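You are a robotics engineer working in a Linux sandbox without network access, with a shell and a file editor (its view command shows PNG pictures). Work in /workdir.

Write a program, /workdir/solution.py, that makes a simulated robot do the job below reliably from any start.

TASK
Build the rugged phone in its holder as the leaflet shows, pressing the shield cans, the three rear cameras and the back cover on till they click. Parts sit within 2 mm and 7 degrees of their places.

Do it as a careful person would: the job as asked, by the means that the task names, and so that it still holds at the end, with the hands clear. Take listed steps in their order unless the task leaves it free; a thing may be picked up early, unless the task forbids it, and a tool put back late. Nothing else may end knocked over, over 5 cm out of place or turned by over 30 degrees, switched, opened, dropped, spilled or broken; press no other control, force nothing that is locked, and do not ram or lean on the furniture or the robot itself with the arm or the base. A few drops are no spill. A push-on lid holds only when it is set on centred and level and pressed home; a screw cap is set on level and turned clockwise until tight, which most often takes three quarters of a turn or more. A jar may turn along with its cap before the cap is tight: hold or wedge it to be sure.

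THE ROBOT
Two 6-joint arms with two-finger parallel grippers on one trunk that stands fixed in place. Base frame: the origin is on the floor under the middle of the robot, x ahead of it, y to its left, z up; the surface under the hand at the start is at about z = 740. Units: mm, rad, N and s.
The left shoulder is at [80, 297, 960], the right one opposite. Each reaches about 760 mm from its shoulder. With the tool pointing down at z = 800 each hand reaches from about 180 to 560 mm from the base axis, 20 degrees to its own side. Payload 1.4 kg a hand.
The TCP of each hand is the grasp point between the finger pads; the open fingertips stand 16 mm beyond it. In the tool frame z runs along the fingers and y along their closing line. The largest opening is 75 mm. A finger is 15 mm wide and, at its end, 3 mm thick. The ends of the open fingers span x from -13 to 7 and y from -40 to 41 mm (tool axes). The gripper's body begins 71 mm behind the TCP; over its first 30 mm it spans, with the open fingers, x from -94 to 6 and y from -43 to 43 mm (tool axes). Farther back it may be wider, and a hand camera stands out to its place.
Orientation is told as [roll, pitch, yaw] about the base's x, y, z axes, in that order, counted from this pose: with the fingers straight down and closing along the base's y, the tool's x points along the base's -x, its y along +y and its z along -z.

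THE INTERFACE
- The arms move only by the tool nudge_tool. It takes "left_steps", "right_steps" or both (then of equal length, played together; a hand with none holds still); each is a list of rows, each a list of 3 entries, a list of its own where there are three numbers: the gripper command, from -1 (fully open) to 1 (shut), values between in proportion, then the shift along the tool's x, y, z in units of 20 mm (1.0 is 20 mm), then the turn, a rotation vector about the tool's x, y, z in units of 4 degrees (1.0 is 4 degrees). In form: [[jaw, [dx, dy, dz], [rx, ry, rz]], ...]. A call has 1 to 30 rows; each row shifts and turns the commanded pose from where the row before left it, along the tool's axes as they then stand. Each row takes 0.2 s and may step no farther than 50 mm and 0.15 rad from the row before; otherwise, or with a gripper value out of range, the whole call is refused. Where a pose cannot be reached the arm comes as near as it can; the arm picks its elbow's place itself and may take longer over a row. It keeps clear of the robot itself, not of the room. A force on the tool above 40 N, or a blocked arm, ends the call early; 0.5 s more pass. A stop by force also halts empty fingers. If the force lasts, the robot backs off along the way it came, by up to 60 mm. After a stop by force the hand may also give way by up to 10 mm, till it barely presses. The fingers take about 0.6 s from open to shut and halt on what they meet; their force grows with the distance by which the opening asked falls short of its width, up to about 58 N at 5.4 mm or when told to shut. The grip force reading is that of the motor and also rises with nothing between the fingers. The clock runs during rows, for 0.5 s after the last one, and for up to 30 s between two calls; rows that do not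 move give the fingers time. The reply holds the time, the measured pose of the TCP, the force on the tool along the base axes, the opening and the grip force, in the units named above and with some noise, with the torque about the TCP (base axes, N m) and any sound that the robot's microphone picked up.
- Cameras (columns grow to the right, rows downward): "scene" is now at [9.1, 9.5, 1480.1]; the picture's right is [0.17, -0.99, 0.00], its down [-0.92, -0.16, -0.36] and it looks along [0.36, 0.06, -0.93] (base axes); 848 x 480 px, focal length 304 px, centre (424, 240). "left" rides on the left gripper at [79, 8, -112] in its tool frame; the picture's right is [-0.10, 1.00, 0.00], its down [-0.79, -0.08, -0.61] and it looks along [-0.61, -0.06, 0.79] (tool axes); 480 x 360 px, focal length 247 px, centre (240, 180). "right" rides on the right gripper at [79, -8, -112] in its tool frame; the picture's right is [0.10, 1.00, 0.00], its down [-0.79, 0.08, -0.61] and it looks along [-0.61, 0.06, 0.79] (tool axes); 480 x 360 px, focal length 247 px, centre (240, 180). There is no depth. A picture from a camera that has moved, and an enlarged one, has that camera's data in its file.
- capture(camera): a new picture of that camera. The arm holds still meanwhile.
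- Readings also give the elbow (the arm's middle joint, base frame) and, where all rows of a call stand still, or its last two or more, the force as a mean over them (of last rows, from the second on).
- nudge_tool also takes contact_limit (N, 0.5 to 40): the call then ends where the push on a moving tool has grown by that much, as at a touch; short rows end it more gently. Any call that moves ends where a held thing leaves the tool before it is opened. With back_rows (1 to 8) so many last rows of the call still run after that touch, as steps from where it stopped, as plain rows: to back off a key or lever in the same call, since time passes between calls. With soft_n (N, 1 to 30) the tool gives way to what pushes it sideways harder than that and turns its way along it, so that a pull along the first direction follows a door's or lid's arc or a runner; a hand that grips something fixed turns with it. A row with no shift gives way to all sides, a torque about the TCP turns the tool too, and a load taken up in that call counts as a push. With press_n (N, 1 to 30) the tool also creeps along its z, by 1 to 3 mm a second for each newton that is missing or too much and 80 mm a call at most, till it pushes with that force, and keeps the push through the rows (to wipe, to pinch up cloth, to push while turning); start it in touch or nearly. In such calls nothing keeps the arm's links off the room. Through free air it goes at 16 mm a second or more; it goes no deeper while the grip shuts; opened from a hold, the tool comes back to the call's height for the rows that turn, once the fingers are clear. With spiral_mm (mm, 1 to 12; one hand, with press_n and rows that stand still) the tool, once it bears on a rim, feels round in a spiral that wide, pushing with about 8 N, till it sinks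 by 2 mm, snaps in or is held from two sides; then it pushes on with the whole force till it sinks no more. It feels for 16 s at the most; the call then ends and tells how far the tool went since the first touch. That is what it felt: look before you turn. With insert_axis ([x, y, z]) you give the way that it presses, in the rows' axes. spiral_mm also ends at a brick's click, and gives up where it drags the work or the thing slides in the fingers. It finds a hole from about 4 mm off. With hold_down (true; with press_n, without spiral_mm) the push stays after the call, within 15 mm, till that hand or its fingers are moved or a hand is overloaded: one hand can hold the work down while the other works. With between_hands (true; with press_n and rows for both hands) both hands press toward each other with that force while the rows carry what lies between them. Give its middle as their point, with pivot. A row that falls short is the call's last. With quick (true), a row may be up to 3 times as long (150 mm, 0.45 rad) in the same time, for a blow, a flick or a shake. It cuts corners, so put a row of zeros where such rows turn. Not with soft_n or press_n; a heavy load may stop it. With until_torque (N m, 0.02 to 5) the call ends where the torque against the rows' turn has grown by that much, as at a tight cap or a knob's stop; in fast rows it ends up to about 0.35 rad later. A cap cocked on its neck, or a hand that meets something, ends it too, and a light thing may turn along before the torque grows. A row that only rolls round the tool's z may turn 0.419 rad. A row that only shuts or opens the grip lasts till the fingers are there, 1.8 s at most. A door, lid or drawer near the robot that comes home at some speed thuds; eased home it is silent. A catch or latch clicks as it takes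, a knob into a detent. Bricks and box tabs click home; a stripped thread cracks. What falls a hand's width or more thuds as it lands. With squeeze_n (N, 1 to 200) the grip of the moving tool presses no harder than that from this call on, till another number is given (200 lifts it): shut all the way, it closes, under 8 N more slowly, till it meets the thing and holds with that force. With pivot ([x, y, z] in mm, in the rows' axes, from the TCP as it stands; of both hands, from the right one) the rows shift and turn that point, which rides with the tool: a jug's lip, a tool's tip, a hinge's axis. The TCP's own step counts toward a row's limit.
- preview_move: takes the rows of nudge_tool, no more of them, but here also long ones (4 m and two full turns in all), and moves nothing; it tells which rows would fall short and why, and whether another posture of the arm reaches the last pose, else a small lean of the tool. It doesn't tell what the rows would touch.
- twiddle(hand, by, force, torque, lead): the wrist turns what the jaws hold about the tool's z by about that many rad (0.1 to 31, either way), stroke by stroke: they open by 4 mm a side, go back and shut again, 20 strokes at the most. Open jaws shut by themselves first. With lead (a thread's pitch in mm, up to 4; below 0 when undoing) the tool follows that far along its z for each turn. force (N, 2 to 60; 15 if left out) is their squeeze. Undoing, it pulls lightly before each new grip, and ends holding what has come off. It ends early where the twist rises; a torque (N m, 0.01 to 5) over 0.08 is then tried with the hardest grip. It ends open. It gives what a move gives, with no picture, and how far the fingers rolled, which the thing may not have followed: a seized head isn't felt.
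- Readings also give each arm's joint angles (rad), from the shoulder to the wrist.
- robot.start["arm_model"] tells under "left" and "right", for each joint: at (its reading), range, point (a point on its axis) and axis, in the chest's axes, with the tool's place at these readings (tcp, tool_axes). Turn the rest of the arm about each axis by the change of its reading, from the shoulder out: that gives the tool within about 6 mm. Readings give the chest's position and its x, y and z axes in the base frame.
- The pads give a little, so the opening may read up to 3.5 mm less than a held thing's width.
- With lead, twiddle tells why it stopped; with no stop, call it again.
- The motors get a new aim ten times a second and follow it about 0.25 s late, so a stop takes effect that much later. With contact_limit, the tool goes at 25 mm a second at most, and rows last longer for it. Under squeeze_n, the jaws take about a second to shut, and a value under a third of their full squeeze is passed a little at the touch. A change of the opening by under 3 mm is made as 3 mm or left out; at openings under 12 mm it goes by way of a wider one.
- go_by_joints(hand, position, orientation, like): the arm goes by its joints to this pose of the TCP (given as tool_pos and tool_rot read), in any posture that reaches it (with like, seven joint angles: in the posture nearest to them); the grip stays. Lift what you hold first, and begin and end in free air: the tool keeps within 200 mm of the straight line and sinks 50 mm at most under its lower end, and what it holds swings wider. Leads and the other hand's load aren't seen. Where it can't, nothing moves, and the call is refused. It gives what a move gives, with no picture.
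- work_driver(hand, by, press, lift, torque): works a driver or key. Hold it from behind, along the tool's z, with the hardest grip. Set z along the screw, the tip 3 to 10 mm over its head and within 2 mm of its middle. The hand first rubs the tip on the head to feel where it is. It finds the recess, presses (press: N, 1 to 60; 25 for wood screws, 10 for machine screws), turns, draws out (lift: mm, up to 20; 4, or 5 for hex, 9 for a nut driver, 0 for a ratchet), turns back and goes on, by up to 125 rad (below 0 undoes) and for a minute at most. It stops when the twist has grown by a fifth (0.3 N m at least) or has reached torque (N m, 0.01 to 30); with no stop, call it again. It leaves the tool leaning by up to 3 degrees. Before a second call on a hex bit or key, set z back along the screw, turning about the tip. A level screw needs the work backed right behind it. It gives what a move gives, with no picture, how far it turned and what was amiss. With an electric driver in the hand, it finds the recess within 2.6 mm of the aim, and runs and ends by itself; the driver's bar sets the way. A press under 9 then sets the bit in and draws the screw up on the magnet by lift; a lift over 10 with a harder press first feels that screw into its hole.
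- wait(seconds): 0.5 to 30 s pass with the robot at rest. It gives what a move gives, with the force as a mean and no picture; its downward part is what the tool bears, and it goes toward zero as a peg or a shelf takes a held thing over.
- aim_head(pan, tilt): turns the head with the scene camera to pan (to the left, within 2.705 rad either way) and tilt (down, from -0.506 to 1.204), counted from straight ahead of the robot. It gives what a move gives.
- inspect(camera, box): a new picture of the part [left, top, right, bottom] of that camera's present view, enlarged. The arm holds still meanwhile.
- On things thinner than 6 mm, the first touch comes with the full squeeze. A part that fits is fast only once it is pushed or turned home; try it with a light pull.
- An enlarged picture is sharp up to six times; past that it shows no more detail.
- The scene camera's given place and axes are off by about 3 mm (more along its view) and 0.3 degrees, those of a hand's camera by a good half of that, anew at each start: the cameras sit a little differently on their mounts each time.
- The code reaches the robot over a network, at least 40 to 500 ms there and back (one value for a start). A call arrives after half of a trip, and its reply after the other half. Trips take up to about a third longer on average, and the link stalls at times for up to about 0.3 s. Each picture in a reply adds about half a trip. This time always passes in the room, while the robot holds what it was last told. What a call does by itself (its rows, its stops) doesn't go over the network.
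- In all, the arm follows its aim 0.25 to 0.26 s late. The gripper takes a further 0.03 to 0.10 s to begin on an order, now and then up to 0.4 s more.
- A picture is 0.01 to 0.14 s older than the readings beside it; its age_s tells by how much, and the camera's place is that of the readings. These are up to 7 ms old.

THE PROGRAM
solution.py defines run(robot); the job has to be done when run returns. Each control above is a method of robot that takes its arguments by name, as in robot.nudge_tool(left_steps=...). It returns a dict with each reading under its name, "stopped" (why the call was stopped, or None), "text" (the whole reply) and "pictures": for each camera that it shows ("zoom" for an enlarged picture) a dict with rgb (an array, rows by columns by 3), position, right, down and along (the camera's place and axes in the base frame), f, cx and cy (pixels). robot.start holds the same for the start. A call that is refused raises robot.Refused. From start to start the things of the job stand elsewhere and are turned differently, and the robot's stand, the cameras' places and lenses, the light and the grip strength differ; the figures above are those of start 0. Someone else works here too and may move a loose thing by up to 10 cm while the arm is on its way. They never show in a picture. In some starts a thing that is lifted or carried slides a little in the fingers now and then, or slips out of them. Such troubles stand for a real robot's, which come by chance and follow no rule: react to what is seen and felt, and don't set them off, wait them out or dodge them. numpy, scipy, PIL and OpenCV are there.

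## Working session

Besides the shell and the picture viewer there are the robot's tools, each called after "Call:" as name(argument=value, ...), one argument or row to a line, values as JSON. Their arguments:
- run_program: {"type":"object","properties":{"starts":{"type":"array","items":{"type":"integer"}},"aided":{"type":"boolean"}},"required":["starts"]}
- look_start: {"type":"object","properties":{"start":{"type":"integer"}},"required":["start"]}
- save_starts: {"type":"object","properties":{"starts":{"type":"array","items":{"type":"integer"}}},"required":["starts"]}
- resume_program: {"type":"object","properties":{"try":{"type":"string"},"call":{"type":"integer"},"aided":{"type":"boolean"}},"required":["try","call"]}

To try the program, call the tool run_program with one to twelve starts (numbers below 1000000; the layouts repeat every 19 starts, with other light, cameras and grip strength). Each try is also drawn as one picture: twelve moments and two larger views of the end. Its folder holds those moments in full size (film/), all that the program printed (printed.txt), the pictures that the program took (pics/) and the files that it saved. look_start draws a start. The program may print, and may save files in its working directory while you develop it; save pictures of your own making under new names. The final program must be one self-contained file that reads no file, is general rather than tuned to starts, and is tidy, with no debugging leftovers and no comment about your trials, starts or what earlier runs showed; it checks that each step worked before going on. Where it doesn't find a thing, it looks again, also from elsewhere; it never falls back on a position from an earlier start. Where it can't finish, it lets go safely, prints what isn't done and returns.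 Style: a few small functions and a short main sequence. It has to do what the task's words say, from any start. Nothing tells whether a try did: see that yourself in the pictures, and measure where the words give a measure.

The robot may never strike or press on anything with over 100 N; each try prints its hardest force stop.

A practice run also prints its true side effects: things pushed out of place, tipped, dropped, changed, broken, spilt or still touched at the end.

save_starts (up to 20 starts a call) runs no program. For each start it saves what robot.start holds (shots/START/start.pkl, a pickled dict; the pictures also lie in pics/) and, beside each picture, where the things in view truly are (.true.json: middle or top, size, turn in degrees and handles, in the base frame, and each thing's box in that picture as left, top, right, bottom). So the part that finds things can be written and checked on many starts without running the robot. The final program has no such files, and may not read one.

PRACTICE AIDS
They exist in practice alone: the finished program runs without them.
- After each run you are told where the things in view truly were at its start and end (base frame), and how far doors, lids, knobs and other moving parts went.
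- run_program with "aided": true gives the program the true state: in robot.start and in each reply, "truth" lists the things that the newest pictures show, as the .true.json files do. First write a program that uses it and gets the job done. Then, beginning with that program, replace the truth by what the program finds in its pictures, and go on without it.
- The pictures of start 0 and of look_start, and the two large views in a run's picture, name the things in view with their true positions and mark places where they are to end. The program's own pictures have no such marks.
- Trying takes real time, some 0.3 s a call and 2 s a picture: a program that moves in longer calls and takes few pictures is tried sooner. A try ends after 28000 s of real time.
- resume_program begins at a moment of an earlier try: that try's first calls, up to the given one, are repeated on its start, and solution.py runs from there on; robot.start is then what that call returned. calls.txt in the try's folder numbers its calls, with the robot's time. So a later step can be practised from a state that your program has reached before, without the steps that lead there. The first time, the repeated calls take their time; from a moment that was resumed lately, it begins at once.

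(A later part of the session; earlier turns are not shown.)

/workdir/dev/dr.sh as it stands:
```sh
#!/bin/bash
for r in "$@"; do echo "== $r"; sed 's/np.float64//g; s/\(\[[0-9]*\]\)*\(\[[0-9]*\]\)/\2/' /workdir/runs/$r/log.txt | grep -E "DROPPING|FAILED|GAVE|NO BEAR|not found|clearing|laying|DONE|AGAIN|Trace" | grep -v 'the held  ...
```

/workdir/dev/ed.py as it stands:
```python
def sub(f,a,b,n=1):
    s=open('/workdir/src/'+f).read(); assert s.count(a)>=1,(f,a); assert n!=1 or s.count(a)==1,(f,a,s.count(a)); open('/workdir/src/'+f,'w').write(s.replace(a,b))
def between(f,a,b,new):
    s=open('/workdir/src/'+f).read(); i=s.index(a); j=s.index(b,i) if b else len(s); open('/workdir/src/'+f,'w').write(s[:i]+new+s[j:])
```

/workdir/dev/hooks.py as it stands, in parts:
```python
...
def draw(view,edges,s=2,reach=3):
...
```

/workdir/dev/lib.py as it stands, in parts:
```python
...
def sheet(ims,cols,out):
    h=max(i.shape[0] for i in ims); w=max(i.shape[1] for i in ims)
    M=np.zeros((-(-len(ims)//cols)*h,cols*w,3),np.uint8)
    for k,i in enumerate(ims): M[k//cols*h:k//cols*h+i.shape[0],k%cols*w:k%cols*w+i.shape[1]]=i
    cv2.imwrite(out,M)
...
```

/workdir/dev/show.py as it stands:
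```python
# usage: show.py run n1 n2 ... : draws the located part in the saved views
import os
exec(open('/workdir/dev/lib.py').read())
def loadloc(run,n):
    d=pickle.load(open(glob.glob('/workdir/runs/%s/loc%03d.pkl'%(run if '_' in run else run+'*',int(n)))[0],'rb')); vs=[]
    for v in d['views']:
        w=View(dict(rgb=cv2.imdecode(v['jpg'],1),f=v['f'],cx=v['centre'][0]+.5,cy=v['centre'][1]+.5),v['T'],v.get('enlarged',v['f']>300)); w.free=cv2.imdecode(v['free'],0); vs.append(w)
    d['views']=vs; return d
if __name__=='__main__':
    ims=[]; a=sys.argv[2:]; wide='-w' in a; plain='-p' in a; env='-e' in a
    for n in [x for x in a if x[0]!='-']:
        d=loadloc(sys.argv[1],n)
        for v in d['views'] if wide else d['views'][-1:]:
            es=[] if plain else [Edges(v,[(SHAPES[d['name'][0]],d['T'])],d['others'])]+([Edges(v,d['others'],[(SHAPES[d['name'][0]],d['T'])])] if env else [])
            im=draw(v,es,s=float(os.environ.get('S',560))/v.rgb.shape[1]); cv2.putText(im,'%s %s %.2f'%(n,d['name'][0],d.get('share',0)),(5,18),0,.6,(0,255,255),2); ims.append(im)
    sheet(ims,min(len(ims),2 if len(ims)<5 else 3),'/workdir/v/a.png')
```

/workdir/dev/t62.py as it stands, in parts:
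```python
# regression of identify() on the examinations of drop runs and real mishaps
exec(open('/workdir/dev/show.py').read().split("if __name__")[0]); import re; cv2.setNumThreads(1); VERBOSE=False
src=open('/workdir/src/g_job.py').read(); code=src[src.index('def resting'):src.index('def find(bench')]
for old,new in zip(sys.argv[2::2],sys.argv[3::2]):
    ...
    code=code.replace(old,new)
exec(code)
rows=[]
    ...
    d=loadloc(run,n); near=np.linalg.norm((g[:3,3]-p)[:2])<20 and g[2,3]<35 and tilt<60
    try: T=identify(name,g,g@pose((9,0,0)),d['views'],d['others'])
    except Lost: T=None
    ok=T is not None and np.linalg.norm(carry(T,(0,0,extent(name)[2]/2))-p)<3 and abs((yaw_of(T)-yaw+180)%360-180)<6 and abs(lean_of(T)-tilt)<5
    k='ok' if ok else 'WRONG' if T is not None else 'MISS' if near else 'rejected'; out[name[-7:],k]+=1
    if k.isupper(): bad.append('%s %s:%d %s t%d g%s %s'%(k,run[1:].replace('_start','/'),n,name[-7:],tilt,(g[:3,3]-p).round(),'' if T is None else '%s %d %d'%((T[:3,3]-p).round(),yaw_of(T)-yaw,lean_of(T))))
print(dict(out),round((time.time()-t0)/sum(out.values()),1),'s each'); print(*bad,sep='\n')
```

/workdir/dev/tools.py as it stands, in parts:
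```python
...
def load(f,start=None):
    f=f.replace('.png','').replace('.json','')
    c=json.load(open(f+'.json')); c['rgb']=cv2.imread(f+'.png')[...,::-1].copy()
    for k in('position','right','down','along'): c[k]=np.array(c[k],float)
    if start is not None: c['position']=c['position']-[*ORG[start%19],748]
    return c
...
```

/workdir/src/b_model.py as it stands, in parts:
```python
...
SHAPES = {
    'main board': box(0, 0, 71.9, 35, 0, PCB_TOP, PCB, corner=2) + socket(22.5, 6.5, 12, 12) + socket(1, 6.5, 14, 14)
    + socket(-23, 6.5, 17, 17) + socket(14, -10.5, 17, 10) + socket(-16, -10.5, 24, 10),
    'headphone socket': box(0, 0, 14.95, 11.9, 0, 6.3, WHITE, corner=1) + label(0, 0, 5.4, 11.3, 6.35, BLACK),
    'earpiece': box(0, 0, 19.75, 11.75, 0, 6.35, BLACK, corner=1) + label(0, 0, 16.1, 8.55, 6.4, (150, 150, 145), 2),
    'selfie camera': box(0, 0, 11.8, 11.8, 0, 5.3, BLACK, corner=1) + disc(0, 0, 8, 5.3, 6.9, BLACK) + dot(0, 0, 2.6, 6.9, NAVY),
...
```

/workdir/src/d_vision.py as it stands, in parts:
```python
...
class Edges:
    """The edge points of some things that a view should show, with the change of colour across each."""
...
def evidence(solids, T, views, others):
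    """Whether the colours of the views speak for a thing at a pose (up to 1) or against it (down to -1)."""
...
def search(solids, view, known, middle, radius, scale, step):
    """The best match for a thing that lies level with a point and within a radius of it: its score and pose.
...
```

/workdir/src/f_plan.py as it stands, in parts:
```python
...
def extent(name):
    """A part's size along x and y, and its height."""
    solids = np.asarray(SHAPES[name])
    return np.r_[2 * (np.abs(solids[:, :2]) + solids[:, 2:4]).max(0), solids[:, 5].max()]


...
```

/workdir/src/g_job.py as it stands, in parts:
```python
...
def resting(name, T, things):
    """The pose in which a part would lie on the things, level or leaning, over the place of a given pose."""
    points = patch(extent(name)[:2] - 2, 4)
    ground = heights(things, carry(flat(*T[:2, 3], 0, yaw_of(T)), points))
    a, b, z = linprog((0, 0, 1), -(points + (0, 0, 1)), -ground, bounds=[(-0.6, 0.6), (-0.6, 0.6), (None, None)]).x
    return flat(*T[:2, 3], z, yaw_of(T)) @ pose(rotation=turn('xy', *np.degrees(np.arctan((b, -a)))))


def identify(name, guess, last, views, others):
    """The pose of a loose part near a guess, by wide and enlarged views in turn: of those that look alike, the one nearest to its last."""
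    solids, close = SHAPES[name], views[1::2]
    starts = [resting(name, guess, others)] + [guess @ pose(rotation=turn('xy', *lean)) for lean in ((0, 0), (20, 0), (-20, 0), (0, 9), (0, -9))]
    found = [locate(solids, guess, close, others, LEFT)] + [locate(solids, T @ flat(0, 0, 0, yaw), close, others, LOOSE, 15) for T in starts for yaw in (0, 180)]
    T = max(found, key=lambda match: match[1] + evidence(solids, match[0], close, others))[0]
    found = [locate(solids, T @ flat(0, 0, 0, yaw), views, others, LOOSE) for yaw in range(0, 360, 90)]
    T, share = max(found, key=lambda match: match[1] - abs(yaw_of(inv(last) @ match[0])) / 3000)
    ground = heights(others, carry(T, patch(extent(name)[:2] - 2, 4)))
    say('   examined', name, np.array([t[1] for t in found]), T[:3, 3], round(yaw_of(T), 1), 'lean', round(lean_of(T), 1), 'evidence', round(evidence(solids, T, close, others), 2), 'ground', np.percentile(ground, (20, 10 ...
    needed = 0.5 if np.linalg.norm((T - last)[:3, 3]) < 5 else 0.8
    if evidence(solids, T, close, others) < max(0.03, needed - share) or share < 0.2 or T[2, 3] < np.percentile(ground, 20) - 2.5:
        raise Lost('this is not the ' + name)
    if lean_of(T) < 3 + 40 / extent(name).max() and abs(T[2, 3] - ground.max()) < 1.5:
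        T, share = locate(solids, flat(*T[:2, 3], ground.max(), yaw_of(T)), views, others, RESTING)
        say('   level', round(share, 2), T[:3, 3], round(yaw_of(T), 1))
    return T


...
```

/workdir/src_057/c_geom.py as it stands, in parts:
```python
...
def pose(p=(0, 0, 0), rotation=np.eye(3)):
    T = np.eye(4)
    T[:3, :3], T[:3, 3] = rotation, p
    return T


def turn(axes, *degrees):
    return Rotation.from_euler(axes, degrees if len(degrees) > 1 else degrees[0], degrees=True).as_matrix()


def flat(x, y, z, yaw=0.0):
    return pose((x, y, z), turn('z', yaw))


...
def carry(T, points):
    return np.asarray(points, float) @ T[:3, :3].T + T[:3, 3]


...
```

```bash
cd /workdir; for a in "057_start4 115" "058_start10 76" "058_start10 58" "058_start8 44" "058_start8 64" "058_start1 47" "058_start4 53" "057_start4 185" "057_start6 186" "057_start8 129" "058_start1 15"; do set -- $a; echo -n "$1: "; grep -A1 "\[$2\]   examined" runs/$1/log.txt | sed 's/\(\[[0-9]*\]\)*\(\[[0-9]*\]\)/\2/' | tr '\n' ' ' | tr -s ' ' | cut -c1-200; echo; done; python3 dev/show.py 058_start4 74 80 53 -w >/dev/null && echo drawn
```

```text
057_start4: [115] examined charge port board [0.58 0.04 0.57 0.07] [ -47.94 -145.74 0.9 ] 1.2 lean 3.1 evidence 0.04 ground [0. 0.] not found: this is not the charge port board 

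058_start10: [76] examined charge port board [0.73 0.14 0.56 0.12] [ -24.16 -122.08 -0.38] -2.3 lean 1.6 evidence 0.05 ground [0. 0.] [77] level 0.7 [ -24.27 -122.11 -0.03] -2.2 

058_start10: [58] examined charge port board [0.72 0.07 0.62 0.13] [ -24.69 -122.04 -0.05] -2.4 lean 1.9 evidence 0.02 ground [0. 0.] not found: this is not the charge port board 

058_start8: [44] examined charge port board [0.74 0.09 0.67 0.09] [-113.82 -237.8 0.6 ] 0.6 lean 1.6 evidence 0.04 ground [0. 0.] [45] level 0.62 [-113.49 -237.62 0.01] 0.4 

058_start8: [64] examined charge port board [0.47 0.11 0.41 0.14] [ -0.37 -74.32 17.89] 0.9 lean 3.1 evidence 0.1 ground [15.4 25.4] DONE charge port board 421 

058_start1: [47] examined charge port board [0.7 0.06 0.63 0.05] [-107.9 -232.73 1.1 ] 0.8 lean 0.9 evidence 0.08 ground [0. 0.] [48] level 0.64 [-107.27 -232.42 -0. ] 0.8 

058_start4: [53] examined charge port board [0.25 0.06 0.22 0.07] [ 2.36 -87.23 15.2 ] 0.7 lean 28.5 evidence 0.27 ground [11.55 15.4 ] not found: this is not the charge port board 

057_start4: [185] examined battery [0.53 0.31 0.36 0.25] [ 5.4 -104.27 8.75] 174.0 lean 26.1 evidence 0.44 ground [ 0. 25.4] AGAIN battery [ 5.4 -94.27 -6.65] [-11.3 -38.1 171. ] 

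057_start6: [186] examined port guard [0.76 0.11 0.67 0.11] [ -0.35 -74.71 16.82] -0.1 lean 9.7 evidence 0.44 ground [15.4 25.4] AGAIN port guard [-0.35 -0.61 -2.03] [-9.7 -0.5 -0.1] 

057_start8: [129] examined port guard [0.38 0.05 0.51 0.05] [ 9.96 -89.45 19.25] 177.9 lean 18.4 evidence 0.26 ground [11.55 17.9 ] not found: this is not the port guard 

058_start1: [15] examined camera bracket [0.21 0.03 0.21 0.05] [-284.76 13.14 -1.84] -90.7 lean 1.9 evidence 0.69 ground [-8. -8.] tips right 0.064 [-0.08 1.83 -0.84] 

drawn
```

```bash
cd /workdir; sed 's/np.float64//g; s/\(\[[0-9]*\]\)*\(\[[0-9]*\]\)/\2/' runs/058_start1/log.txt | head -14 | cut -c1-170; cat > dev/sv.py <<'EOF'
# draws saved views plain: sv.py run n...
exec(open('/workdir/dev/show.py').read().split("if __name__")[0])
ims=[]
for a in sys.argv[1:]:
    run,n=a.split(':'); d=loadloc(run,n)
    for v in d['views'][1::2] or d['views']:
        es=[Edges(v,[(SHAPES[d['name'][0]],d['T'])],d['others'])] if 'T' in d else []
        im=draw(v,es,s=520/v.rgb.shape[1]); cv2.putText(im,a,(5,18),0,.6,(0,255,255),2); ims.append(im)
sheet(ims,3,'/workdir/v/a.png')
EOF
python3 dev/sv.py 058_start1:10 058_start1:12 058_start4:75 058_start4:77 && echo drawn
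```

```text
[1]mat scene [566.24 -66.58 747.55] -0.3 [0.81 0.4 ]
first look left [0.85] [ -0.01   0.    -0.01  -0.     0.03   0.04  -0.     0.     0.   563.38 -61.26 746.95  -0.48]
first look right [0.88] [ -0.01   0.01  -0.01  -0.     0.03   0.06  -0.     0.     0.   564.42 -71.75 747.5   -0.06]
[2]  search back cover [-124.4    0.     0. ] 1.287 [-183.63    3.85    0.  ] 6
[7]   examined back cover [0.96 0.18 0.55 0.2 ] [-183.28    4.06   -0.67] 4.1 lean 0.6 evidence 0.73 ground [0. 0.]
[8]   level 0.93 [-183.61    3.87   -0.04] 4.0
[9]  search camera bracket [-132.  160.    0.] 0.134 [-280.46   89.23    0.  ] -90
  not found: nothing here looks like the camera bracket
[10]  search camera bracket [-150   90    0] 0.168 [-280.     19.23    0.  ] -90
[15]   examined camera bracket [0.21 0.03 0.21 0.05] [-284.76   13.14   -1.84] -90.7 lean 1.9 evidence 0.69 ground [-8. -8.]
tips right 0.064 [-0.08  1.83 -0.84]
tips right 0.071 [-0.05  1.83 -0.89]
tips left 0.009 [1.12 0.55 1.58]
tips left 0.009 [1.15 0.52 1.51]
drawn
```

View /workdir/v/a.png

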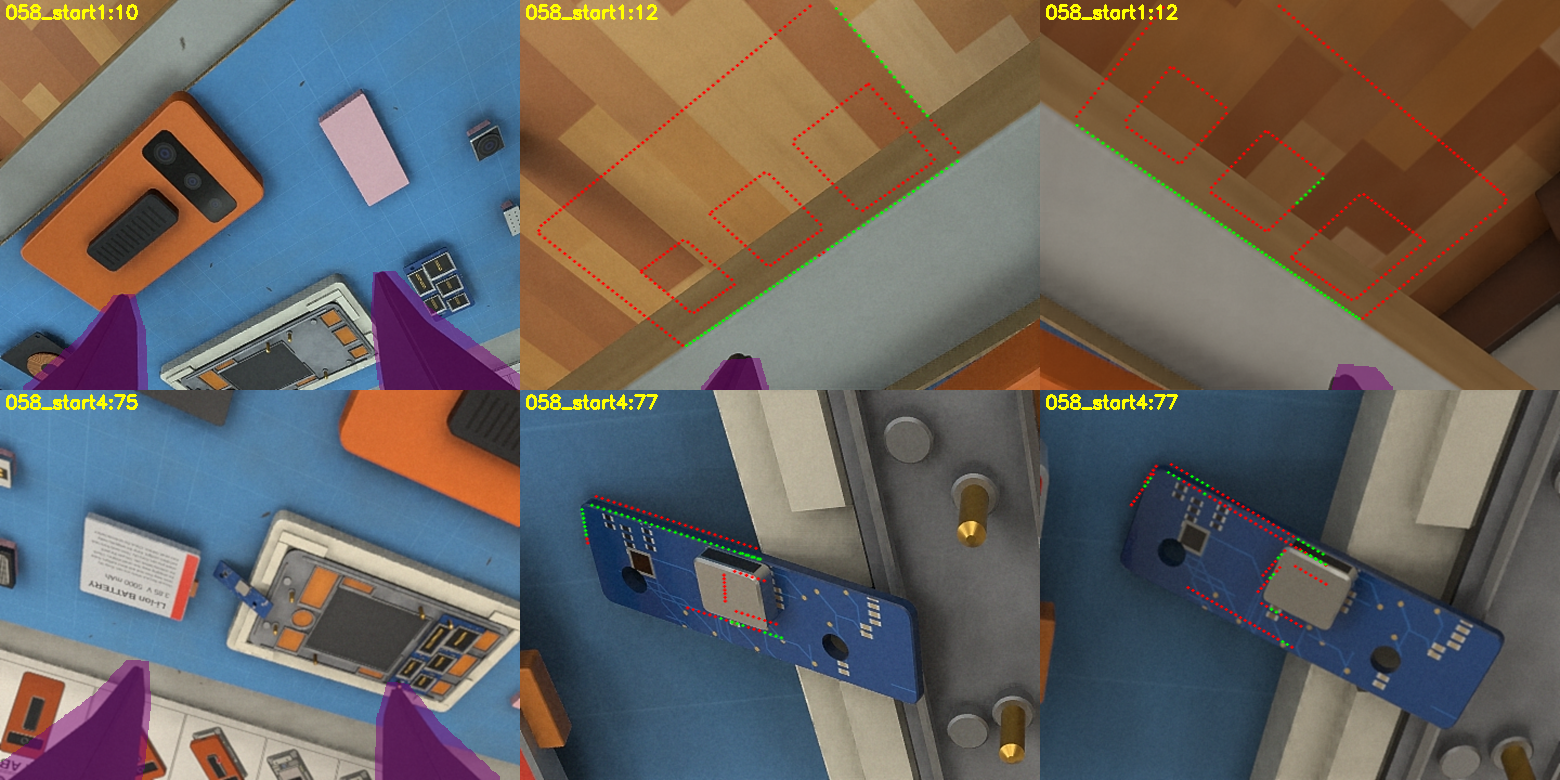

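```bash
cd /workdir; python3 - <<'EOF'
import glob,re,numpy as np
rows=[]
for f in sorted(glob.glob('runs/04[3-9]*/log.txt')+glob.glob('runs/05*/log.txt')):
    L=[l.replace('np.float64','') for l in open(f)]
    for i,l in enumerate(L):
        m=re.search(r'\[(\d+)\]   examined ([a-z ]+) \[([^\]]*)\] \[([^\]]*)\] (\S+) lean (\S+) evidence (\S+) ground \[([^\]]*)\]',l)
        if not m: continue
        acc='not found' not in L[i+1] if i+1<len(L) else True
        sh=max(map(float,m[3].split())); p=np.array(m[4].split(),float)
        if acc: rows.append((sh,float(m[7]),f.split('/')[1],m[1],m[2],p.round(),m[6],m[8]))
print(len(rows))
seen=set()
for r in sorted(rows,key=lambda r:r[0]):
    k=(r[2],r[4])
    if r[0]<0.56 and k not in seen: print(*r)
    seen.add(k)
b=np.array([r[5] for r in rows if r[4]=='camera bracket' and r[0]>0.4]); print(b.min(0),b.max(0))
b=np.array([r[5] for r in rows if r[4]=='back cover' and r[0]>0.4]); print(b.min(0),b.max(0))
EOF
```

```text
321
0.21 0.69 058_start1 15 camera bracket [-285.   13.   -2.] 1.9 -8. -8.
0.38 0.45 055_start48 15 camera bracket [-202.  143.    4.] 2.7 0. 0.
0.41 0.21 043_start22 82 charge port board [  0. -74.  17.] 0.3 15.4 15.4
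0.42 0.47 055_start51 27 camera bracket [-190.  258.   -0.] 1.3 0. 0.
0.42 0.72 057_start17 193 charging coil [-53. -78.  11.] 8.6  0.  17.9
0.45 0.37 043_start22 15 camera bracket [-171.  247.    0.] 0.2 0. 0.
0.45 0.57 057_start8 211 charging coil [-40. -55.  14.] 16.2  0.   22.43
0.46 0.24 056_start62 83 charge port board [  0. -74.  18.] 2.1 15.4 15.4
0.47 0.29 048_start36 106 far antenna strip [31. 15. 18.] 25.7 15.45 16.9 
0.47 0.1 058_start8 64 charge port board [ -0. -74.  18.] 3.1 15.4 25.4
0.48 0.44 046_start38 15 camera bracket [-194.  197.    0.] 1.0 0. 0.
0.48 0.45 048_start19 15 camera bracket [-194.  197.    1.] 0.6 0. 0.
0.48 0.56 048_start19 125 back cover [-195.   44.   -1.] 0.5 0. 0.
0.49 0.56 057_start4 215 charging coil [-46. -54.  12.] 10.7  0.  24.1
0.5 0.59 046_start31 15 camera bracket [-19. 315.   0.] 0.2 0. 0.
0.51 0.59 043_start31 15 camera bracket [-19. 315.   0.] 0.1 0. 0.
0.51 0.84 046_start23 49 camera bracket [-0. 48. 20.] 1.3 19.21 27.66
0.51 0.59 056_start66 27 camera bracket [-160.  271.    0.] 1.2 0. 0.
0.52 0.57 056_start72 15 camera bracket [-161.  295.    0.] 1.5 0. 0.
0.53 0.49 055_start60 15 camera bracket [-171.  247.    1.] 0.7 0. 0.
0.53 0.44 057_start4 185 battery [   5. -104.    9.] 26.1  0.  25.4
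0.54 0.54 043_start38 22 camera bracket [-192.  280.    1.] 0.6 0. 0.
0.55 0.56 048_start24 27 camera bracket [-22. 338.   1.] 1.1 -8.  0.
[-215.   48.   -1.] [  1. 354.  20.]
[-196.  -28.   -1.] [ 0. 57. 17.]
```

```bash
cd /workdir; cat > /tmp/e1.py <<'EOF'
exec(open('/workdir/dev/ed.py').read())
sub('g_job.py','''    starts = [resting(name, guess, others)] + [guess @ pose(rotation=turn('xy', *lean)) for lean in ((0, 0), (20, 0), (-20, 0), (0, 9), (0, -9))]
''','''    starts = [guess @ pose(rotation=turn('xy', *lean)) for lean in ((0, 0), (20, 0), (-20, 0), (0, 9), (0, -9))]
    starts += [resting(name, guess @ flat(0, 0, 0, yaw), others) for yaw in (0, -20, 20)]
''')
sub('g_job.py','or share < 0.2 or','or share < 0.32 or')
EOF
python3 /tmp/e1.py
python3 - <<'EOF'
s=open('/workdir/dev/t62.py').read()
s=s.replace("exec(code)","code=code.replace(\"    needed = \",\"    LAST[:]=share,evidence(solids,T,close,others),T[2,3]-np.percentile(ground,20),np.linalg.norm(carry(T,(0,0,extent(name)[2]/2))-P)\\n    needed = \"); LAST=[]; ALL=[]\nexec(code)")
s=s.replace("    try: T=identify","    P=p\n    try: T=identify").replace("    if k.isupper(): bad.append(","    ALL.append((run,n,name,k,*LAST))\n    if k.isupper(): bad.append(str(np.array(LAST))+")
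s+="pickle.dump(ALL,open('/tmp/id%s.pkl'%sys.argv[1],'wb'))\n"
open('/workdir/dev/t62.py','w').write(s)
EOF
(OMP_NUM_THREADS=1 timeout 570 python3 dev/t62.py 0 > /tmp/a.txt 2>&1 &  OMP_NUM_THREADS=1 timeout 570 python3 dev/t62.py 1 > /tmp/b.txt 2>&1; wait); cat /tmp/a.txt /tmp/b.txt; python3 - <<'EOF'
import pickle,numpy as np
A=pickle.load(open('/tmp/id0.pkl','rb'))+pickle.load(open('/tmp/id1.pkl','rb'))
print('false, above ground, share>0.28:')
for a in sorted(A,key=lambda a:-a[4]):
    if a[7]>4 and a[6]>-2.5 and a[4]>.28: print(*a[:4],np.round(a[4:],2))
print('true with share+ev<0.85')
for a in sorted(A,key=lambda a:-a[4]):
    if a[7]<3 and a[4]+a[5]<.85: print(*a[:4],np.round(a[4:],2))
EOF
```

```text
{('bracket', 'ok'): 8, ('n board', 'ok'): 10, ('t board', 'rejected'): 27, ('t guard', 'rejected'): 9, ('ng coil', 'ok'): 5, ('ng coil', 'WRONG'): 1, ('t board', 'MISS'): 5, ('t guard', 'ok'): 4, ('battery', 'ok'): 4, ('bracket', 'rejected'): 2, ('n board', 'rejected'): 2, ('t board', 'ok'): 8} 3.5 s each
[0.7  0.66 9.94 0.55]WRONG 57/17:212 ng coil t12 g[  5.   0. -12.] [-0. -0. -2.] -178 11
[0.74 0.05 0.69 1.02]MISS 57/4:115 t board t0 g[ 0. -0. -2.] 
[ 0.73  0.05 -0.38  0.27]MISS 58/10:76 t board t0 g[ 0. -0. -2.] 
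[0.25 0.27 3.65 2.4 ]MISS 58/4:53 t board t16 g[-1. 10. -1.] 
[0.74 0.04 0.6  0.84]MISS 58/8:44 t board t0 g[ 0. -1. -2.] 
[0.47 0.1  2.49 0.6 ]MISS 58/8:64 t board t0 g[ 0. -0. -3.] 
{('n board', 'ok'): 11, ('bracket', 'ok'): 11, ('t board', 'rejected'): 30, ('t guard', 'rejected'): 8, ('battery', 'ok'): 3, ('ng coil', 'rejected'): 1, ('t guard', 'ok'): 3, ('battery', 'WRONG'): 1, ('ng coil', 'ok'): 4, ('t guard', 'WRONG'): 2, ('bracket', 'rejected'): 1, ('t board', 'MISS'): 2, ('t board', 'ok'): 7} 3.4 s each
[ 0.53  0.44  8.75 10.49]WRONG 57/4:185 battery t26 g[11. -2. -3.] [  0.  -6. -10.] 177 26
[0.76 0.44 1.42 0.96]WRONG 57/6:186 t guard t18 g[-0.  1. -1.] [-0.  0. -3.] 0 9
[0.67 0.51 7.13 2.26]WRONG 57/8:129 t guard t17 g[ 2.  4. 31.] [-0. -2. -2.] 0 0
[0.7  0.08 1.1  1.56]MISS 58/1:47 t board t0 g[ 0. -0. -2.] 
[ 0.72  0.02 -0.05  0.72]MISS 58/10:58 t board t0 g[ 1. -3. -2.] 
false, above ground, share>0.28:
057_start4 139 charge port board rejected [  0.7   -0.39  -1.35 292.7 ]
057_start6 153 charge port board rejected [  0.63  -0.54  -1.14 355.03]
057_start4 185 battery WRONG [ 0.53  0.44  8.75 10.49]
057_start17 146 port guard rejected [  0.49  -0.43  26.27 191.12]
057_start8 116 charge port board rejected [ 4.9000e-01 -2.5000e-01  2.2100e+00  2.9522e+02]
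056_start74 127 charge port board rejected [  0.44  -0.48   0.72 254.94]
057_start8 85 charge port board rejected [  0.44  -0.    39.91 172.57]
056_start74 103 charge port board rejected [ 4.3000e-01 -7.0000e-02  1.1630e+01  2.3949e+02]
057_start8 73 charge port board rejected [ 0.42 -0.1  -1.54  9.22]
057_start4 133 charge port board rejected [  0.41  -0.29   6.69 252.57]
057_start6 135 charge port board rejected [ 4.000e-01 -8.000e-02  1.005e+01  3.695e+02]
057_start17 122 port guard rejected [ 0.38  0.27  6.94 19.89]
058_start4 36 main board rejected [ 0.33  0.16  0.5  18.29]
057_start4 96 charge port board rejected [ 0.32  0.12 -1.75  6.06]
057_start8 177 port guard rejected [3.1000e-01 1.7000e-01 1.5800e+01 2.4619e+02]
058_start4 116 charge port board rejected [  0.3   -0.39   5.47 290.43]
057_start8 122 charge port board rejected [ 3.0000e-01 -1.1000e-01  2.8200e+00  4.8431e+02]
056_start74 140 charge port board rejected [2.900e-01 3.600e-01 1.209e+01 5.057e+02]
056_start74 109 charge port board rejected [  0.29   0.36  24.85 217.62]
057_start17 134 port guard rejected [ 0.28  0.47 -0.73  6.91]
true with share+ev<0.85
058_start9 60 charge port board ok [0.8  0.03 0.   0.57]
058_start10 50 charge port board ok [ 0.79  0.05 -0.19  0.09]
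058_start1 82 charge port board ok [0.78 0.07 0.57 0.86]
057_start4 115 charge port board MISS [0.74 0.05 0.69 1.02]
058_start8 44 charge port board MISS [0.74 0.04 0.6  0.84]
058_start10 76 charge port board MISS [ 0.73  0.05 -0.38  0.27]
058_start9 70 charge port board ok [ 0.72  0.09 -0.24  0.77]
058_start10 58 charge port board MISS [ 0.72  0.02 -0.05  0.72]
058_start1 47 charge port board MISS [0.7  0.08 1.1  1.56]
057_start6 99 charge port board rejected [0.64 0.01 2.33 2.57]
058_start8 64 charge port board MISS [0.47 0.1  2.49 0.6 ]
058_start4 53 charge port board MISS [0.25 0.27 3.65 2.4 ]
```

```bash
cd /workdir; cat > /tmp/e1.py <<'EOF'
exec(open('/workdir/dev/ed.py').read())
sub('g_job.py','< 5 else 0.8','< 5 else 0.7')
sub('g_job.py','max(0.03, needed - share)','max(0, needed - share)')
EOF
python3 /tmp/e1.py; dev/mk.sh none; python3 -m py_compile solution.py && echo ok
```

```text
ok
```

Call:
run_program(
  starts=[76,78,79,80,81,82,83,84,85,86,88,96],
  aided=true,
)

```text
start 76: the program ran to its end; ended at 1713 s after 1019 calls; force stops 0; side effects: none; picture: runs/059_start76/film.png
truly, at the start (base frame, mm): earpiece middle [453.0, 311.0, 759.0], turned 0.0 degrees; selfie camera middle [453.0, 361.0, 759.0], turned -90.0 degrees; headphone socket middle [453.0, 408.0, 759.0], turned -90.0 degrees; loudspeaker middle [453.0, -169.0, 759.0], turned -90.0 degrees; vibration motor middle [453.0, -229.0, 759.0], turned -90.0 degrees; sim reader middle [388.0, -169.0, 759.0], turned 0.0 degrees; antenna strip middle [398.0, -229.0, 759.0], turned -90.0 degrees; antenna strip middle [353.0, -229.0, 759.0], turned -90.0 degrees; main board middle [413.0, 246.0, 758.0], turned -90.0 degrees; camera bracket middle [216.0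, 283.0, 751.0], turned -20.0 degrees; charge port board middle [283.0, -169.0, 758.0], turned -90.0 degrees; port guard middle [283.0, -229.0, 759.0], turned -90.0 degrees; flat battery middle [423.0, -82.0, 760.0], turned -90.0 degrees; charging coil middle [288.0, -84.0, 758.0], turned -90.0 degrees; long shield can middle [383.0, 311.0, 758.0], turned -90.0 degrees; short shield can middle [383.0, 361.0, 758.0], turned 0.0 degrees
truly, at the end (base frame, mm): rugged back cover middle [410.0, 90.0, 777.0], turned -90.0 degrees; phone job board middle [348.0, 86.0, 752.0], turned -90.0 degrees; rugged phone frame middle [410.0, 86.0, 767.0], turned -90.0 degrees
Stopped because the back cover does not go in. Not fitted: back cover.

start 78: the program ran to its end; ended at 1551 s after 852 calls; force stops 0; side effects: none; picture: runs/059_start78/film.png
truly, at the start (base frame, mm): earpiece middle [553.0, 211.0, 759.0], turned 0.0 degrees; selfie camera middle [553.0, 261.0, 759.0], turned -90.0 degrees; loudspeaker middle [553.0, -269.0, 759.0], turned -90.0 degrees; vibration motor middle [553.0, -329.0, 759.0], turned -90.0 degrees; sim reader middle [488.0, -269.0, 759.0], turned 0.0 degrees; antenna strip middle [498.0, -329.0, 759.0], turned -90.0 degrees; antenna strip middle [453.0, -329.0, 759.0], turned -90.0 degrees; main board middle [513.0, 146.0, 758.0], turned -90.0 degrees; camera bracket middle [354.0, 327.0, 751.0], turned 157.0 degrees; charge port board middle [383.0, -269.0, 758.0], turned -90.0 degrees; port guard middle [383.0, -329.0, 759.0], turned -90.0 degrees; flat battery middle [523.0, -182.0, 760.0], turned -90.0 degrees; charging coil middle [388.0, -184.0, 758.0], turned -90.0 degrees; long shield can middle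 [483.0, 211.0, 758.0], turned -90.0 degrees; short shield can middle [483.0, 261.0, 758.0], turned 0.0 degrees; large camera middle [413.0, 211.0, 760.0], turned -90.0 degrees
truly, at the end (base frame, mm): earpiece middle [510.0, 60.0, 767.0], turned -90.0 degrees; selfie camera middle [536.0, 60.0, 767.0], turned -90.0 degrees; headphone socket middle [484.0, 60.0, 767.0], turned -90.0 degrees; main board middle [510.0, 34.0, 768.0], turned -90.0 degrees; camera bracket middle [511.0, 34.0, 771.0], turned -90.0 degrees; flat battery middle [510.0, -22.0, 767.0], turned -90.0 degrees; large camera middle [487.0, 40.0, 772.0], turned -90.0 degrees; medium camera middle [511.0, 40.0, 772.0], turned -91.0 degrees; small camera middle [532.0, 40.0, 772.0], turned -90.0 degrees; rugged back cover middle [510.0, -14.0, 775.0], turned -90.0 degrees

start 79: the program ran to its end; ended at 1471 s after 875 calls; force stops 0; side effects: none; picture: runs/059_start79/film.png
truly, at the start (base frame, mm): earpiece middle [453.0, 211.0, 759.0], turned 0.0 degrees; selfie camera middle [453.0, 261.0, 759.0], turned -90.0 degrees; headphone socket middle [453.0, 308.0, 759.0], turned -90.0 degrees; loudspeaker middle [453.0, -269.0, 759.0], turned -90.0 degrees; vibration motor middle [453.0, -329.0, 759.0], turned -90.0 degrees; sim reader middle [388.0, -269.0, 759.0], turned 0.0 degrees; antenna strip middle [398.0, -329.0, 759.0], turned -90.0 degrees; antenna strip middle [353.0, -329.0, 759.0], turned -90.0 degrees; main board middle [413.0, 146.0, 758.0], turned -90.0 degrees; camera bracket middle [239.0, 233.0, 751.0], turned 78.0 degrees; charge port board middle [283.0, -269.0, 758.0], turned -90.0 degrees; port guard middle [283.0, -329.0, 759.0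], turned -90.0 degrees; flat battery middle [423.0, -182.0, 760.0], turned -90.0 degrees; charging coil middle [288.0, -184.0, 758.0], turned -90.0 degrees; long shield can middle [383.0, 211.0, 758.0], turned -90.0 degrees; short shield can middle [383.0, 261.0, 758.0], turned 0.0 degrees
truly, at the end (base frame, mm): rugged back cover middle [410.0, -14.0, 775.0], turned -90.0 degrees

start 80: the program ran to its end; ended at 1495 s after 768 calls; force stops 0; side effects: none; picture: runs/059_start80/film.png
truly, at the start (base frame, mm): earpiece middle [503.0, 311.0, 759.0], turned 0.0 degrees; selfie camera middle [503.0, 361.0, 759.0], turned -90.0 degrees; headphone socket middle [503.0, 408.0, 759.0], turned -90.0 degrees; loudspeaker middle [503.0, -169.0, 759.0], turned -90.0 degrees; vibration motor middle [503.0, -229.0, 759.0], turned -90.0 degrees; sim reader middle [438.0, -169.0, 759.0], turned 0.0 degrees; antenna strip middle [448.0, -229.0, 759.0], turned -90.0 degrees; antenna strip middle [403.0, -229.0, 759.0], turned -90.0 degrees; main board middle [463.0, 246.0, 758.0], turned -90.0 degrees; camera bracket middle [379.0, 231.0, 753.0], turned 175.0 degrees; charge port board middle [333.0, -169.0, 758.0], turned -90.0 degrees; port guard middle [333.0, -229.0, 759.0], turned -90.0 degrees; flat battery middle [473.0, -82.0, 760.0], turned -90.0 degrees; charging coil middle [338.0, -84.0, 758.0], turned -90.0 degrees; long shield can middle [433.0, 311.0, 758.0], turned -90.0 degrees; short shield can middle [433.0, 361.0, 758.0], turned 0.0 degrees
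truly, at the end (base frame, mm): rugged back cover middle [460.0, 86.0, 775.0], turned -90.0 degrees; phone job board middle [398.0, 86.0, 752.0], turned -90.0 degrees; rugged phone frame middle [460.0, 86.0, 767.0], turned -90.0 degrees

start 81: the program ran to its end; ended at 1300 s after 897 calls; force stops 0; side effects: none; picture: runs/059_start81/film.png
truly, at the start (base frame, mm): earpiece middle [503.0, 311.0, 759.0], turned 0.0 degrees; selfie camera middle [503.0, 361.0, 759.0], turned -90.0 degrees; headphone socket middle [503.0, 408.0, 759.0], turned -90.0 degrees; loudspeaker middle [503.0, -169.0, 759.0], turned -90.0 degrees; vibration motor middle [503.0, -229.0, 759.0], turned -90.0 degrees; sim reader middle [438.0, -169.0, 759.0], turned 0.0 degrees; antenna strip middle [448.0, -229.0, 759.0], turned -90.0 degrees; antenna strip middle [403.0, -229.0, 759.0], turned -90.0 degrees; main board middle [463.0, 246.0, 758.0], turned -90.0 degrees; camera bracket middle [438.0, 424.0, 751.0], turned -64.0 degrees; charge port board middle [333.0, -169.0, 758.0], turned -90.0 degrees; port guard middle [333.0, -229.0, 759.0], turned -90.0 degrees; flat battery middle [473.0, -82.0, 760.0], turned -90.0 degrees; charging coil middle [338.0, -84.0, 758.0], turned -90.0 degrees; long shield can middle [433.0, 311.0, 758.0], turned -90.0 degrees; short shield can middle [433.0, 361.0, 758.0], turned 0.0 degrees
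truly, at the end (base frame, mm): rugged back cover middle [460.0, 86.0, 775.0], turned -90.0 degrees; phone job board middle [398.0, 86.0, 752.0], turned -90.0 degrees; rugged phone frame middle [460.0, 86.0, 767.0], turned -90.0 degrees

start 82: the program ran to its end; ended at 1861 s after 900 calls; force stops 0; side effects: none; picture: runs/059_start82/film.png
truly, at the start (base frame, mm): earpiece middle [553.0, 211.0, 759.0], turned 0.0 degrees; selfie camera middle [553.0, 261.0, 759.0], turned -90.0 degrees; headphone socket middle [553.0, 308.0, 759.0], turned -90.0 degrees; loudspeaker middle [553.0, -269.0, 759.0], turned -90.0 degrees; vibration motor middle [553.0, -329.0, 759.0], turned -90.0 degrees; sim reader middle [488.0, -269.0, 759.0], turned 0.0 degrees; antenna strip middle [498.0, -329.0, 759.0], turned -90.0 degrees; antenna strip middle [453.0, -329.0, 759.0], turned -90.0 degrees; main board middle [513.0, 146.0, 758.0], turned -90.0 degrees; camera bracket middle [295.0, 186.0, 751.0], turned -35.0 degrees; charge port board middle [383.0, -269.0, 758.0], turned -90.0 degrees; port guard middle [383.0, -329.0, 759.0], turned -90.0 degrees; flat battery middle [523.0, -182.0, 760.0], turned -90.0 degrees; charging coil middle [388.0, -184.0, 758.0], turned -90.0 degrees; long shield can middle [483.0, 211.0, 758.0], turned -90.0 degrees; short shield can middle [483.0, 261.0, 758.0], turned 0.0 degrees
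truly, at the end (base frame, mm): earpiece middle [510.0, 60.0, 767.0], turned -90.0 degrees; selfie camera middle [536.0, 60.0, 767.0], turned -90.0 degrees; headphone socket middle [484.0, 60.0, 767.0], turned -91.0 degrees; loudspeaker middle [489.0, -70.0, 767.0], turned -90.0 degrees; vibration motor middle [514.0, -71.0, 767.0], turned -89.0 degrees; sim reader middle [536.0, -71.0, 766.0], turned -90.0 degrees; antenna strip middle [498.0, -329.0, 759.0], turned -90.0 degrees; antenna strip middle [453.0, -329.0, 759.0], turned -90.0 degrees; main board middle [510.0, 34.0, 768.0], turned -90.0 degrees; camera bracket middle [511.0, 33.0, 771.0], turned -90.0 degrees; charge port board middle [509.0, -88.0, 768.0], turned -91.0 degrees; port guard middle [383.0, -329.0, 759.0], turned -90.0 degrees; flat battery middle [523.0, -182.0, 760.0], turned -90.0 degrees; charging coil middle [388.0, -184.0, 758.0], turned -90.0 degrees; large camera middle [487.0, 40.0, 772.0], turned -91.0 degrees; medium camera middle [511.0, 40.0, 772.0], turned -89.0 degrees
Stopped because the charge port board is not to be found. Not fitted: charge port board, port guard, far antenna strip, near antenna strip, battery, charging coil, back cover.

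start 83: the program ran to its end; ended at 1361 s after 926 calls; force stops 0; side effects: none; picture: runs/059_start83/film.png
truly, at the start (base frame, mm): earpiece middle [503.0, 311.0, 759.0], turned 0.0 degrees; selfie camera middle [503.0, 361.0, 759.0], turned -90.0 degrees; headphone socket middle [503.0, 408.0, 759.0], turned -90.0 degrees; loudspeaker middle [503.0, -169.0, 759.0], turned -90.0 degrees; vibration motor middle [503.0, -229.0, 759.0], turned -90.0 degrees; sim reader middle [438.0, -169.0, 759.0], turned 0.0 degrees; antenna strip middle [448.0, -229.0, 759.0], turned -90.0 degrees; antenna strip middle [403.0, -229.0, 759.0], turned -90.0 degrees; main board middle [463.0, 246.0, 758.0], turned -90.0 degrees; camera bracket middle [282.0, 428.0, 751.0], turned 118.0 degrees; charge port board middle [333.0, -169.0, 758.0], turned -90.0 degrees; port guard middle [333.0, -229.0, 759.0], turned -90.0 degrees; flat battery middle [473.0, -82.0, 760.0], turned -90.0 degrees; charging coil middle [338.0, -84.0, 758.0], turned -90.0 degrees; long shield can middle [433.0, 311.0, 758.0], turned -90.0 degrees; short shield can middle [433.0, 361.0, 758.0], turned 0.0 degrees
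truly, at the end (base frame, mm): rugged back cover middle [460.0, 86.0, 775.0], turned -90.0 degrees; phone job board middle [398.0, 86.0, 752.0], turned -90.0 degrees; rugged phone frame middle [460.0, 86.0, 767.0], turned -90.0 degrees

start 84: the program ran to its end; ended at 1518 s after 856 calls; force stops 0; side effects: none; picture: runs/059_start84/film.png
truly, at the start (base frame, mm): earpiece middle [503.0, 261.0, 759.0], turned 0.0 degrees; selfie camera middle [503.0, 311.0, 759.0], turned -90.0 degrees; headphone socket middle [503.0, 358.0, 759.0], turned -90.0 degrees; loudspeaker middle [503.0, -219.0, 759.0], turned -90.0 degrees; vibration motor middle [503.0, -279.0, 759.0], turned -90.0 degrees; sim reader middle [438.0, -219.0, 759.0], turned 0.0 degrees; antenna strip middle [448.0, -279.0, 759.0], turned -90.0 degrees; antenna strip middle [403.0, -279.0, 759.0], turned -90.0 degrees; main board middle [463.0, 196.0, 758.0], turned -90.0 degrees; camera bracket middle [299.0, 296.0, 751.0], turned -106.0 degrees; charge port board middle [333.0, -219.0, 758.0], turned -90.0 degrees; port guard middle [333.0, -279.0, 759.0], turned -90.0 degrees; flat battery middle [473.0, -132.0, 760.0], turned -90.0 degrees; charging coil middle [338.0, -134.0, 758.0], turned -90.0 degrees; long shield can middle [433.0, 261.0, 758.0], turned -90.0 degrees; short shield can middle [433.0, 311.0, 758.0], turned 0.0 degrees
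truly, at the end (base frame, mm): rugged back cover middle [460.0, 36.0, 775.0], turned -90.0 degrees; phone job board middle [398.0, 36.0, 752.0], turned -90.0 degrees

start 85: the program ran to its end; ended at 618 s after 305 calls; force stops 0; side effects: none; picture: runs/059_start85/film.png
truly, at the start (base frame, mm): earpiece middle [553.0, 311.0, 759.0], turned 0.0 degrees; selfie camera middle [553.0, 361.0, 759.0], turned -90.0 degrees; headphone socket middle [553.0, 408.0, 759.0], turned -90.0 degrees; loudspeaker middle [553.0, -169.0, 759.0], turned -90.0 degrees; vibration motor middle [553.0, -229.0, 759.0], turned -90.0 degrees; sim reader middle [488.0, -169.0, 759.0], turned 0.0 degrees; antenna strip middle [498.0, -229.0, 759.0], turned -90.0 degrees; antenna strip middle [453.0, -229.0, 759.0], turned -90.0 degrees; main board middle [513.0, 246.0, 758.0], turned -90.0 degrees; camera bracket middle [338.0, 270.0, 753.0], turned 122.0 degrees; charge port board middle [383.0, -169.0, 758.0], turned -90.0 degrees; port guard middle [383.0, -229.0, 759.0], turned -90.0 degrees; flat battery middle [523.0, -82.0, 760.0], turned -90.0 degrees; charging coil middle [388.0, -84.0, 758.0], turned -90.0 degrees; long shield can middle [483.0, 311.0, 758.0], turned -90.0 degrees; short shield can middle [483.0, 361.0, 758.0], turned 0.0 degrees
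truly, at the end (base frame, mm): earpiece middle [553.0, 311.0, 759.0], turned 0.0 degrees; selfie camera middle [553.0, 361.0, 759.0], turned -90.0 degrees; headphone socket middle [570.0, 267.0, 755.0], turned -90.0 degrees; loudspeaker middle [553.0, -169.0, 759.0], turned -90.0 degrees; antenna strip middle [453.0, -229.0, 759.0], turned -90.0 degrees; main board middle [510.0, 134.0, 768.0], turned -90.0 degrees; camera bracket middle [338.0, 270.0, 753.0], turned 122.0 degrees; charge port board middle [383.0, -169.0, 758.0], turned -90.0 degrees; port guard middle [383.0, -229.0, 759.0], turned -90.0 degrees; flat battery middle [523.0, -82.0, 760.0], turned -90.0 degrees; charging coil middle [388.0, -84.0, 758.0], turned -90.0 degrees; long shield can middle [483.0, 311.0, 758.0], turned -90.0 degrees; short shield can middle [483.0, 361.0, 758.0], turned 0.0 degrees; large camera middle [413.0, 311.0, 760.0], turned -90.0 degrees; medium camera middle [413.0, 361.0, 760.0], turned -90.0 degrees; small camera middle [413.0, 408.0, 760.0], turned -90.0 degrees
Stopped because the headphone socket is not to be found. Not fitted: headphone socket, earpiece, selfie camera, long shield can, short shield can, large camera, medium camera, small camera, camera bracket, loudspeaker, vibration motor, sim reader, charge port board, port guard, far antenna strip, near antenna strip, battery, charging coil, back cover.

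start 86: the program ran to its end; ended at 2121 s after 1231 calls; force stops 0; side effects: none; picture: runs/059_start86/film.png
truly, at the start (base frame, mm): earpiece middle [453.0, 311.0, 759.0], turned 0.0 degrees; selfie camera middle [453.0, 361.0, 759.0], turned -90.0 degrees; headphone socket middle [453.0, 408.0, 759.0], turned -90.0 degrees; loudspeaker middle [453.0, -169.0, 759.0], turned -90.0 degrees; vibration motor middle [453.0, -229.0, 759.0], turned -90.0 degrees; sim reader middle [388.0, -169.0, 759.0], turned 0.0 degrees; antenna strip middle [398.0, -229.0, 759.0], turned -90.0 degrees; antenna strip middle [353.0, -229.0, 759.0], turned -90.0 degrees; main board middle [413.0, 246.0, 758.0], turned -90.0 degrees; camera bracket middle [209.0, 226.0, 751.0], turned -126.0 degrees; charge port board middle [283.0, -169.0, 758.0], turned -90.0 degrees; port guard middle [283.0, -229.0, 759.0], turned -90.0 degrees; flat battery middle [423.0, -82.0, 760.0], turned -90.0 degrees; charging coil middle [288.0, -84.0, 758.0], turned -90.0 degrees; long shield can middle [383.0, 311.0, 758.0], turned -90.0 degrees; short shield can middle [383.0, 361.0, 758.0], turned 0.0 degrees
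truly, at the end (base frame, mm): rugged back cover middle [410.0, 86.0, 775.0], turned -90.0 degrees; phone job board middle [348.0, 86.0, 752.0], turned -90.0 degrees; rugged phone frame middle [410.0, 86.0, 767.0], turned -90.0 degrees

start 88: the program ran to its end; ended at 1940 s after 1031 calls; force stops 0; side effects: none; picture: runs/059_start88/film.png
truly, at the start (base frame, mm): earpiece middle [603.0, 361.0, 759.0], turned 0.0 degrees; selfie camera middle [603.0, 411.0, 759.0], turned -90.0 degrees; headphone socket middle [603.0, 458.0, 759.0], turned -90.0 degrees; loudspeaker middle [603.0, -119.0, 759.0], turned -90.0 degrees; vibration motor middle [603.0, -179.0, 759.0], turned -90.0 degrees; sim reader middle [538.0, -119.0, 759.0], turned 0.0 degrees; antenna strip middle [548.0, -179.0, 759.0], turned -90.0 degrees; antenna strip middle [503.0, -179.0, 759.0], turned -90.0 degrees; main board middle [563.0, 296.0, 758.0], turned -90.0 degrees; camera bracket middle [541.0, 451.0, 751.0], turned 120.0 degrees; charge port board middle [433.0, -119.0, 758.0], turned -90.0 degrees; port guard middle [433.0, -179.0, 759.0], turned -90.0 degrees; flat battery middle [573.0, -32.0, 760.0], turned -90.0 degrees; charging coil middle [438.0, -34.0, 758.0], turned -90.0 degrees; long shield can middle [533.0, 361.0, 758.0], turned -90.0 degrees; short shield can middle [533.0, 411.0, 758.0], turned 0.0 degrees
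truly, at the end (base frame, mm): rugged back cover middle [560.0, 136.0, 775.0], turned -90.0 degrees; phone job board middle [498.0, 136.0, 752.0], turned -90.0 degrees; rugged phone frame middle [560.0, 136.0, 767.0], turned -90.0 degrees

start 96: the program ran to its end; ended at 2015 s after 1022 calls; force stops 0; side effects: none; picture: runs/059_start96/film.png
truly, at the start (base frame, mm): earpiece middle [603.0, 161.0, 759.0], turned 0.0 degrees; selfie camera middle [603.0, 211.0, 759.0], turned -90.0 degrees; headphone socket middle [603.0, 258.0, 759.0], turned -90.0 degrees; loudspeaker middle [603.0, -319.0, 759.0], turned -90.0 degrees; vibration motor middle [603.0, -379.0, 759.0], turned -90.0 degrees; sim reader middle [538.0, -319.0, 759.0], turned 0.0 degrees; antenna strip middle [548.0, -379.0, 759.0], turned -90.0 degrees; antenna strip middle [503.0, -379.0, 759.0], turned -90.0 degrees; main board middle [563.0, 96.0, 758.0], turned -90.0 degrees; camera bracket middle [406.0, 291.0, 749.0], turned 93.0 degrees; charge port board middle [433.0, -319.0, 758.0], turned -90.0 degrees; port guard middle [433.0, -379.0, 759.0], turned -90.0 degrees; flat battery middle [573.0, -232.0, 760.0], turned -90.0 degrees; charging coil middle [438.0, -234.0, 758.0], turned -90.0 degrees; long shield can middle [533.0, 161.0, 758.0], turned -90.0 degrees; short shield can middle [533.0, 211.0, 758.0], turned 0.0 degrees
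truly, at the end (base frame, mm): headphone socket middle [534.0, 10.0, 767.0], turned -90.0 degrees; loudspeaker middle [539.0, -120.0, 767.0], turned -90.0 degrees; vibration motor middle [565.0, -120.0, 767.0], turned -79.0 degrees; sim reader middle [586.0, -120.0, 766.0], turned -89.0 degrees; main board middle [560.0, -16.0, 768.0], turned -90.0 degrees; camera bracket middle [560.0, -16.0, 771.0], turned -90.0 degrees; flat battery middle [560.0, -72.0, 767.0], turned -90.0 degrees; long shield can middle [544.0, -27.0, 770.0], turned -89.0 degrees; large camera middle [537.0, -10.0, 772.0], turned -90.0 degrees; rugged back cover middle [560.0, -64.0, 775.0], turned -90.0 degrees
```

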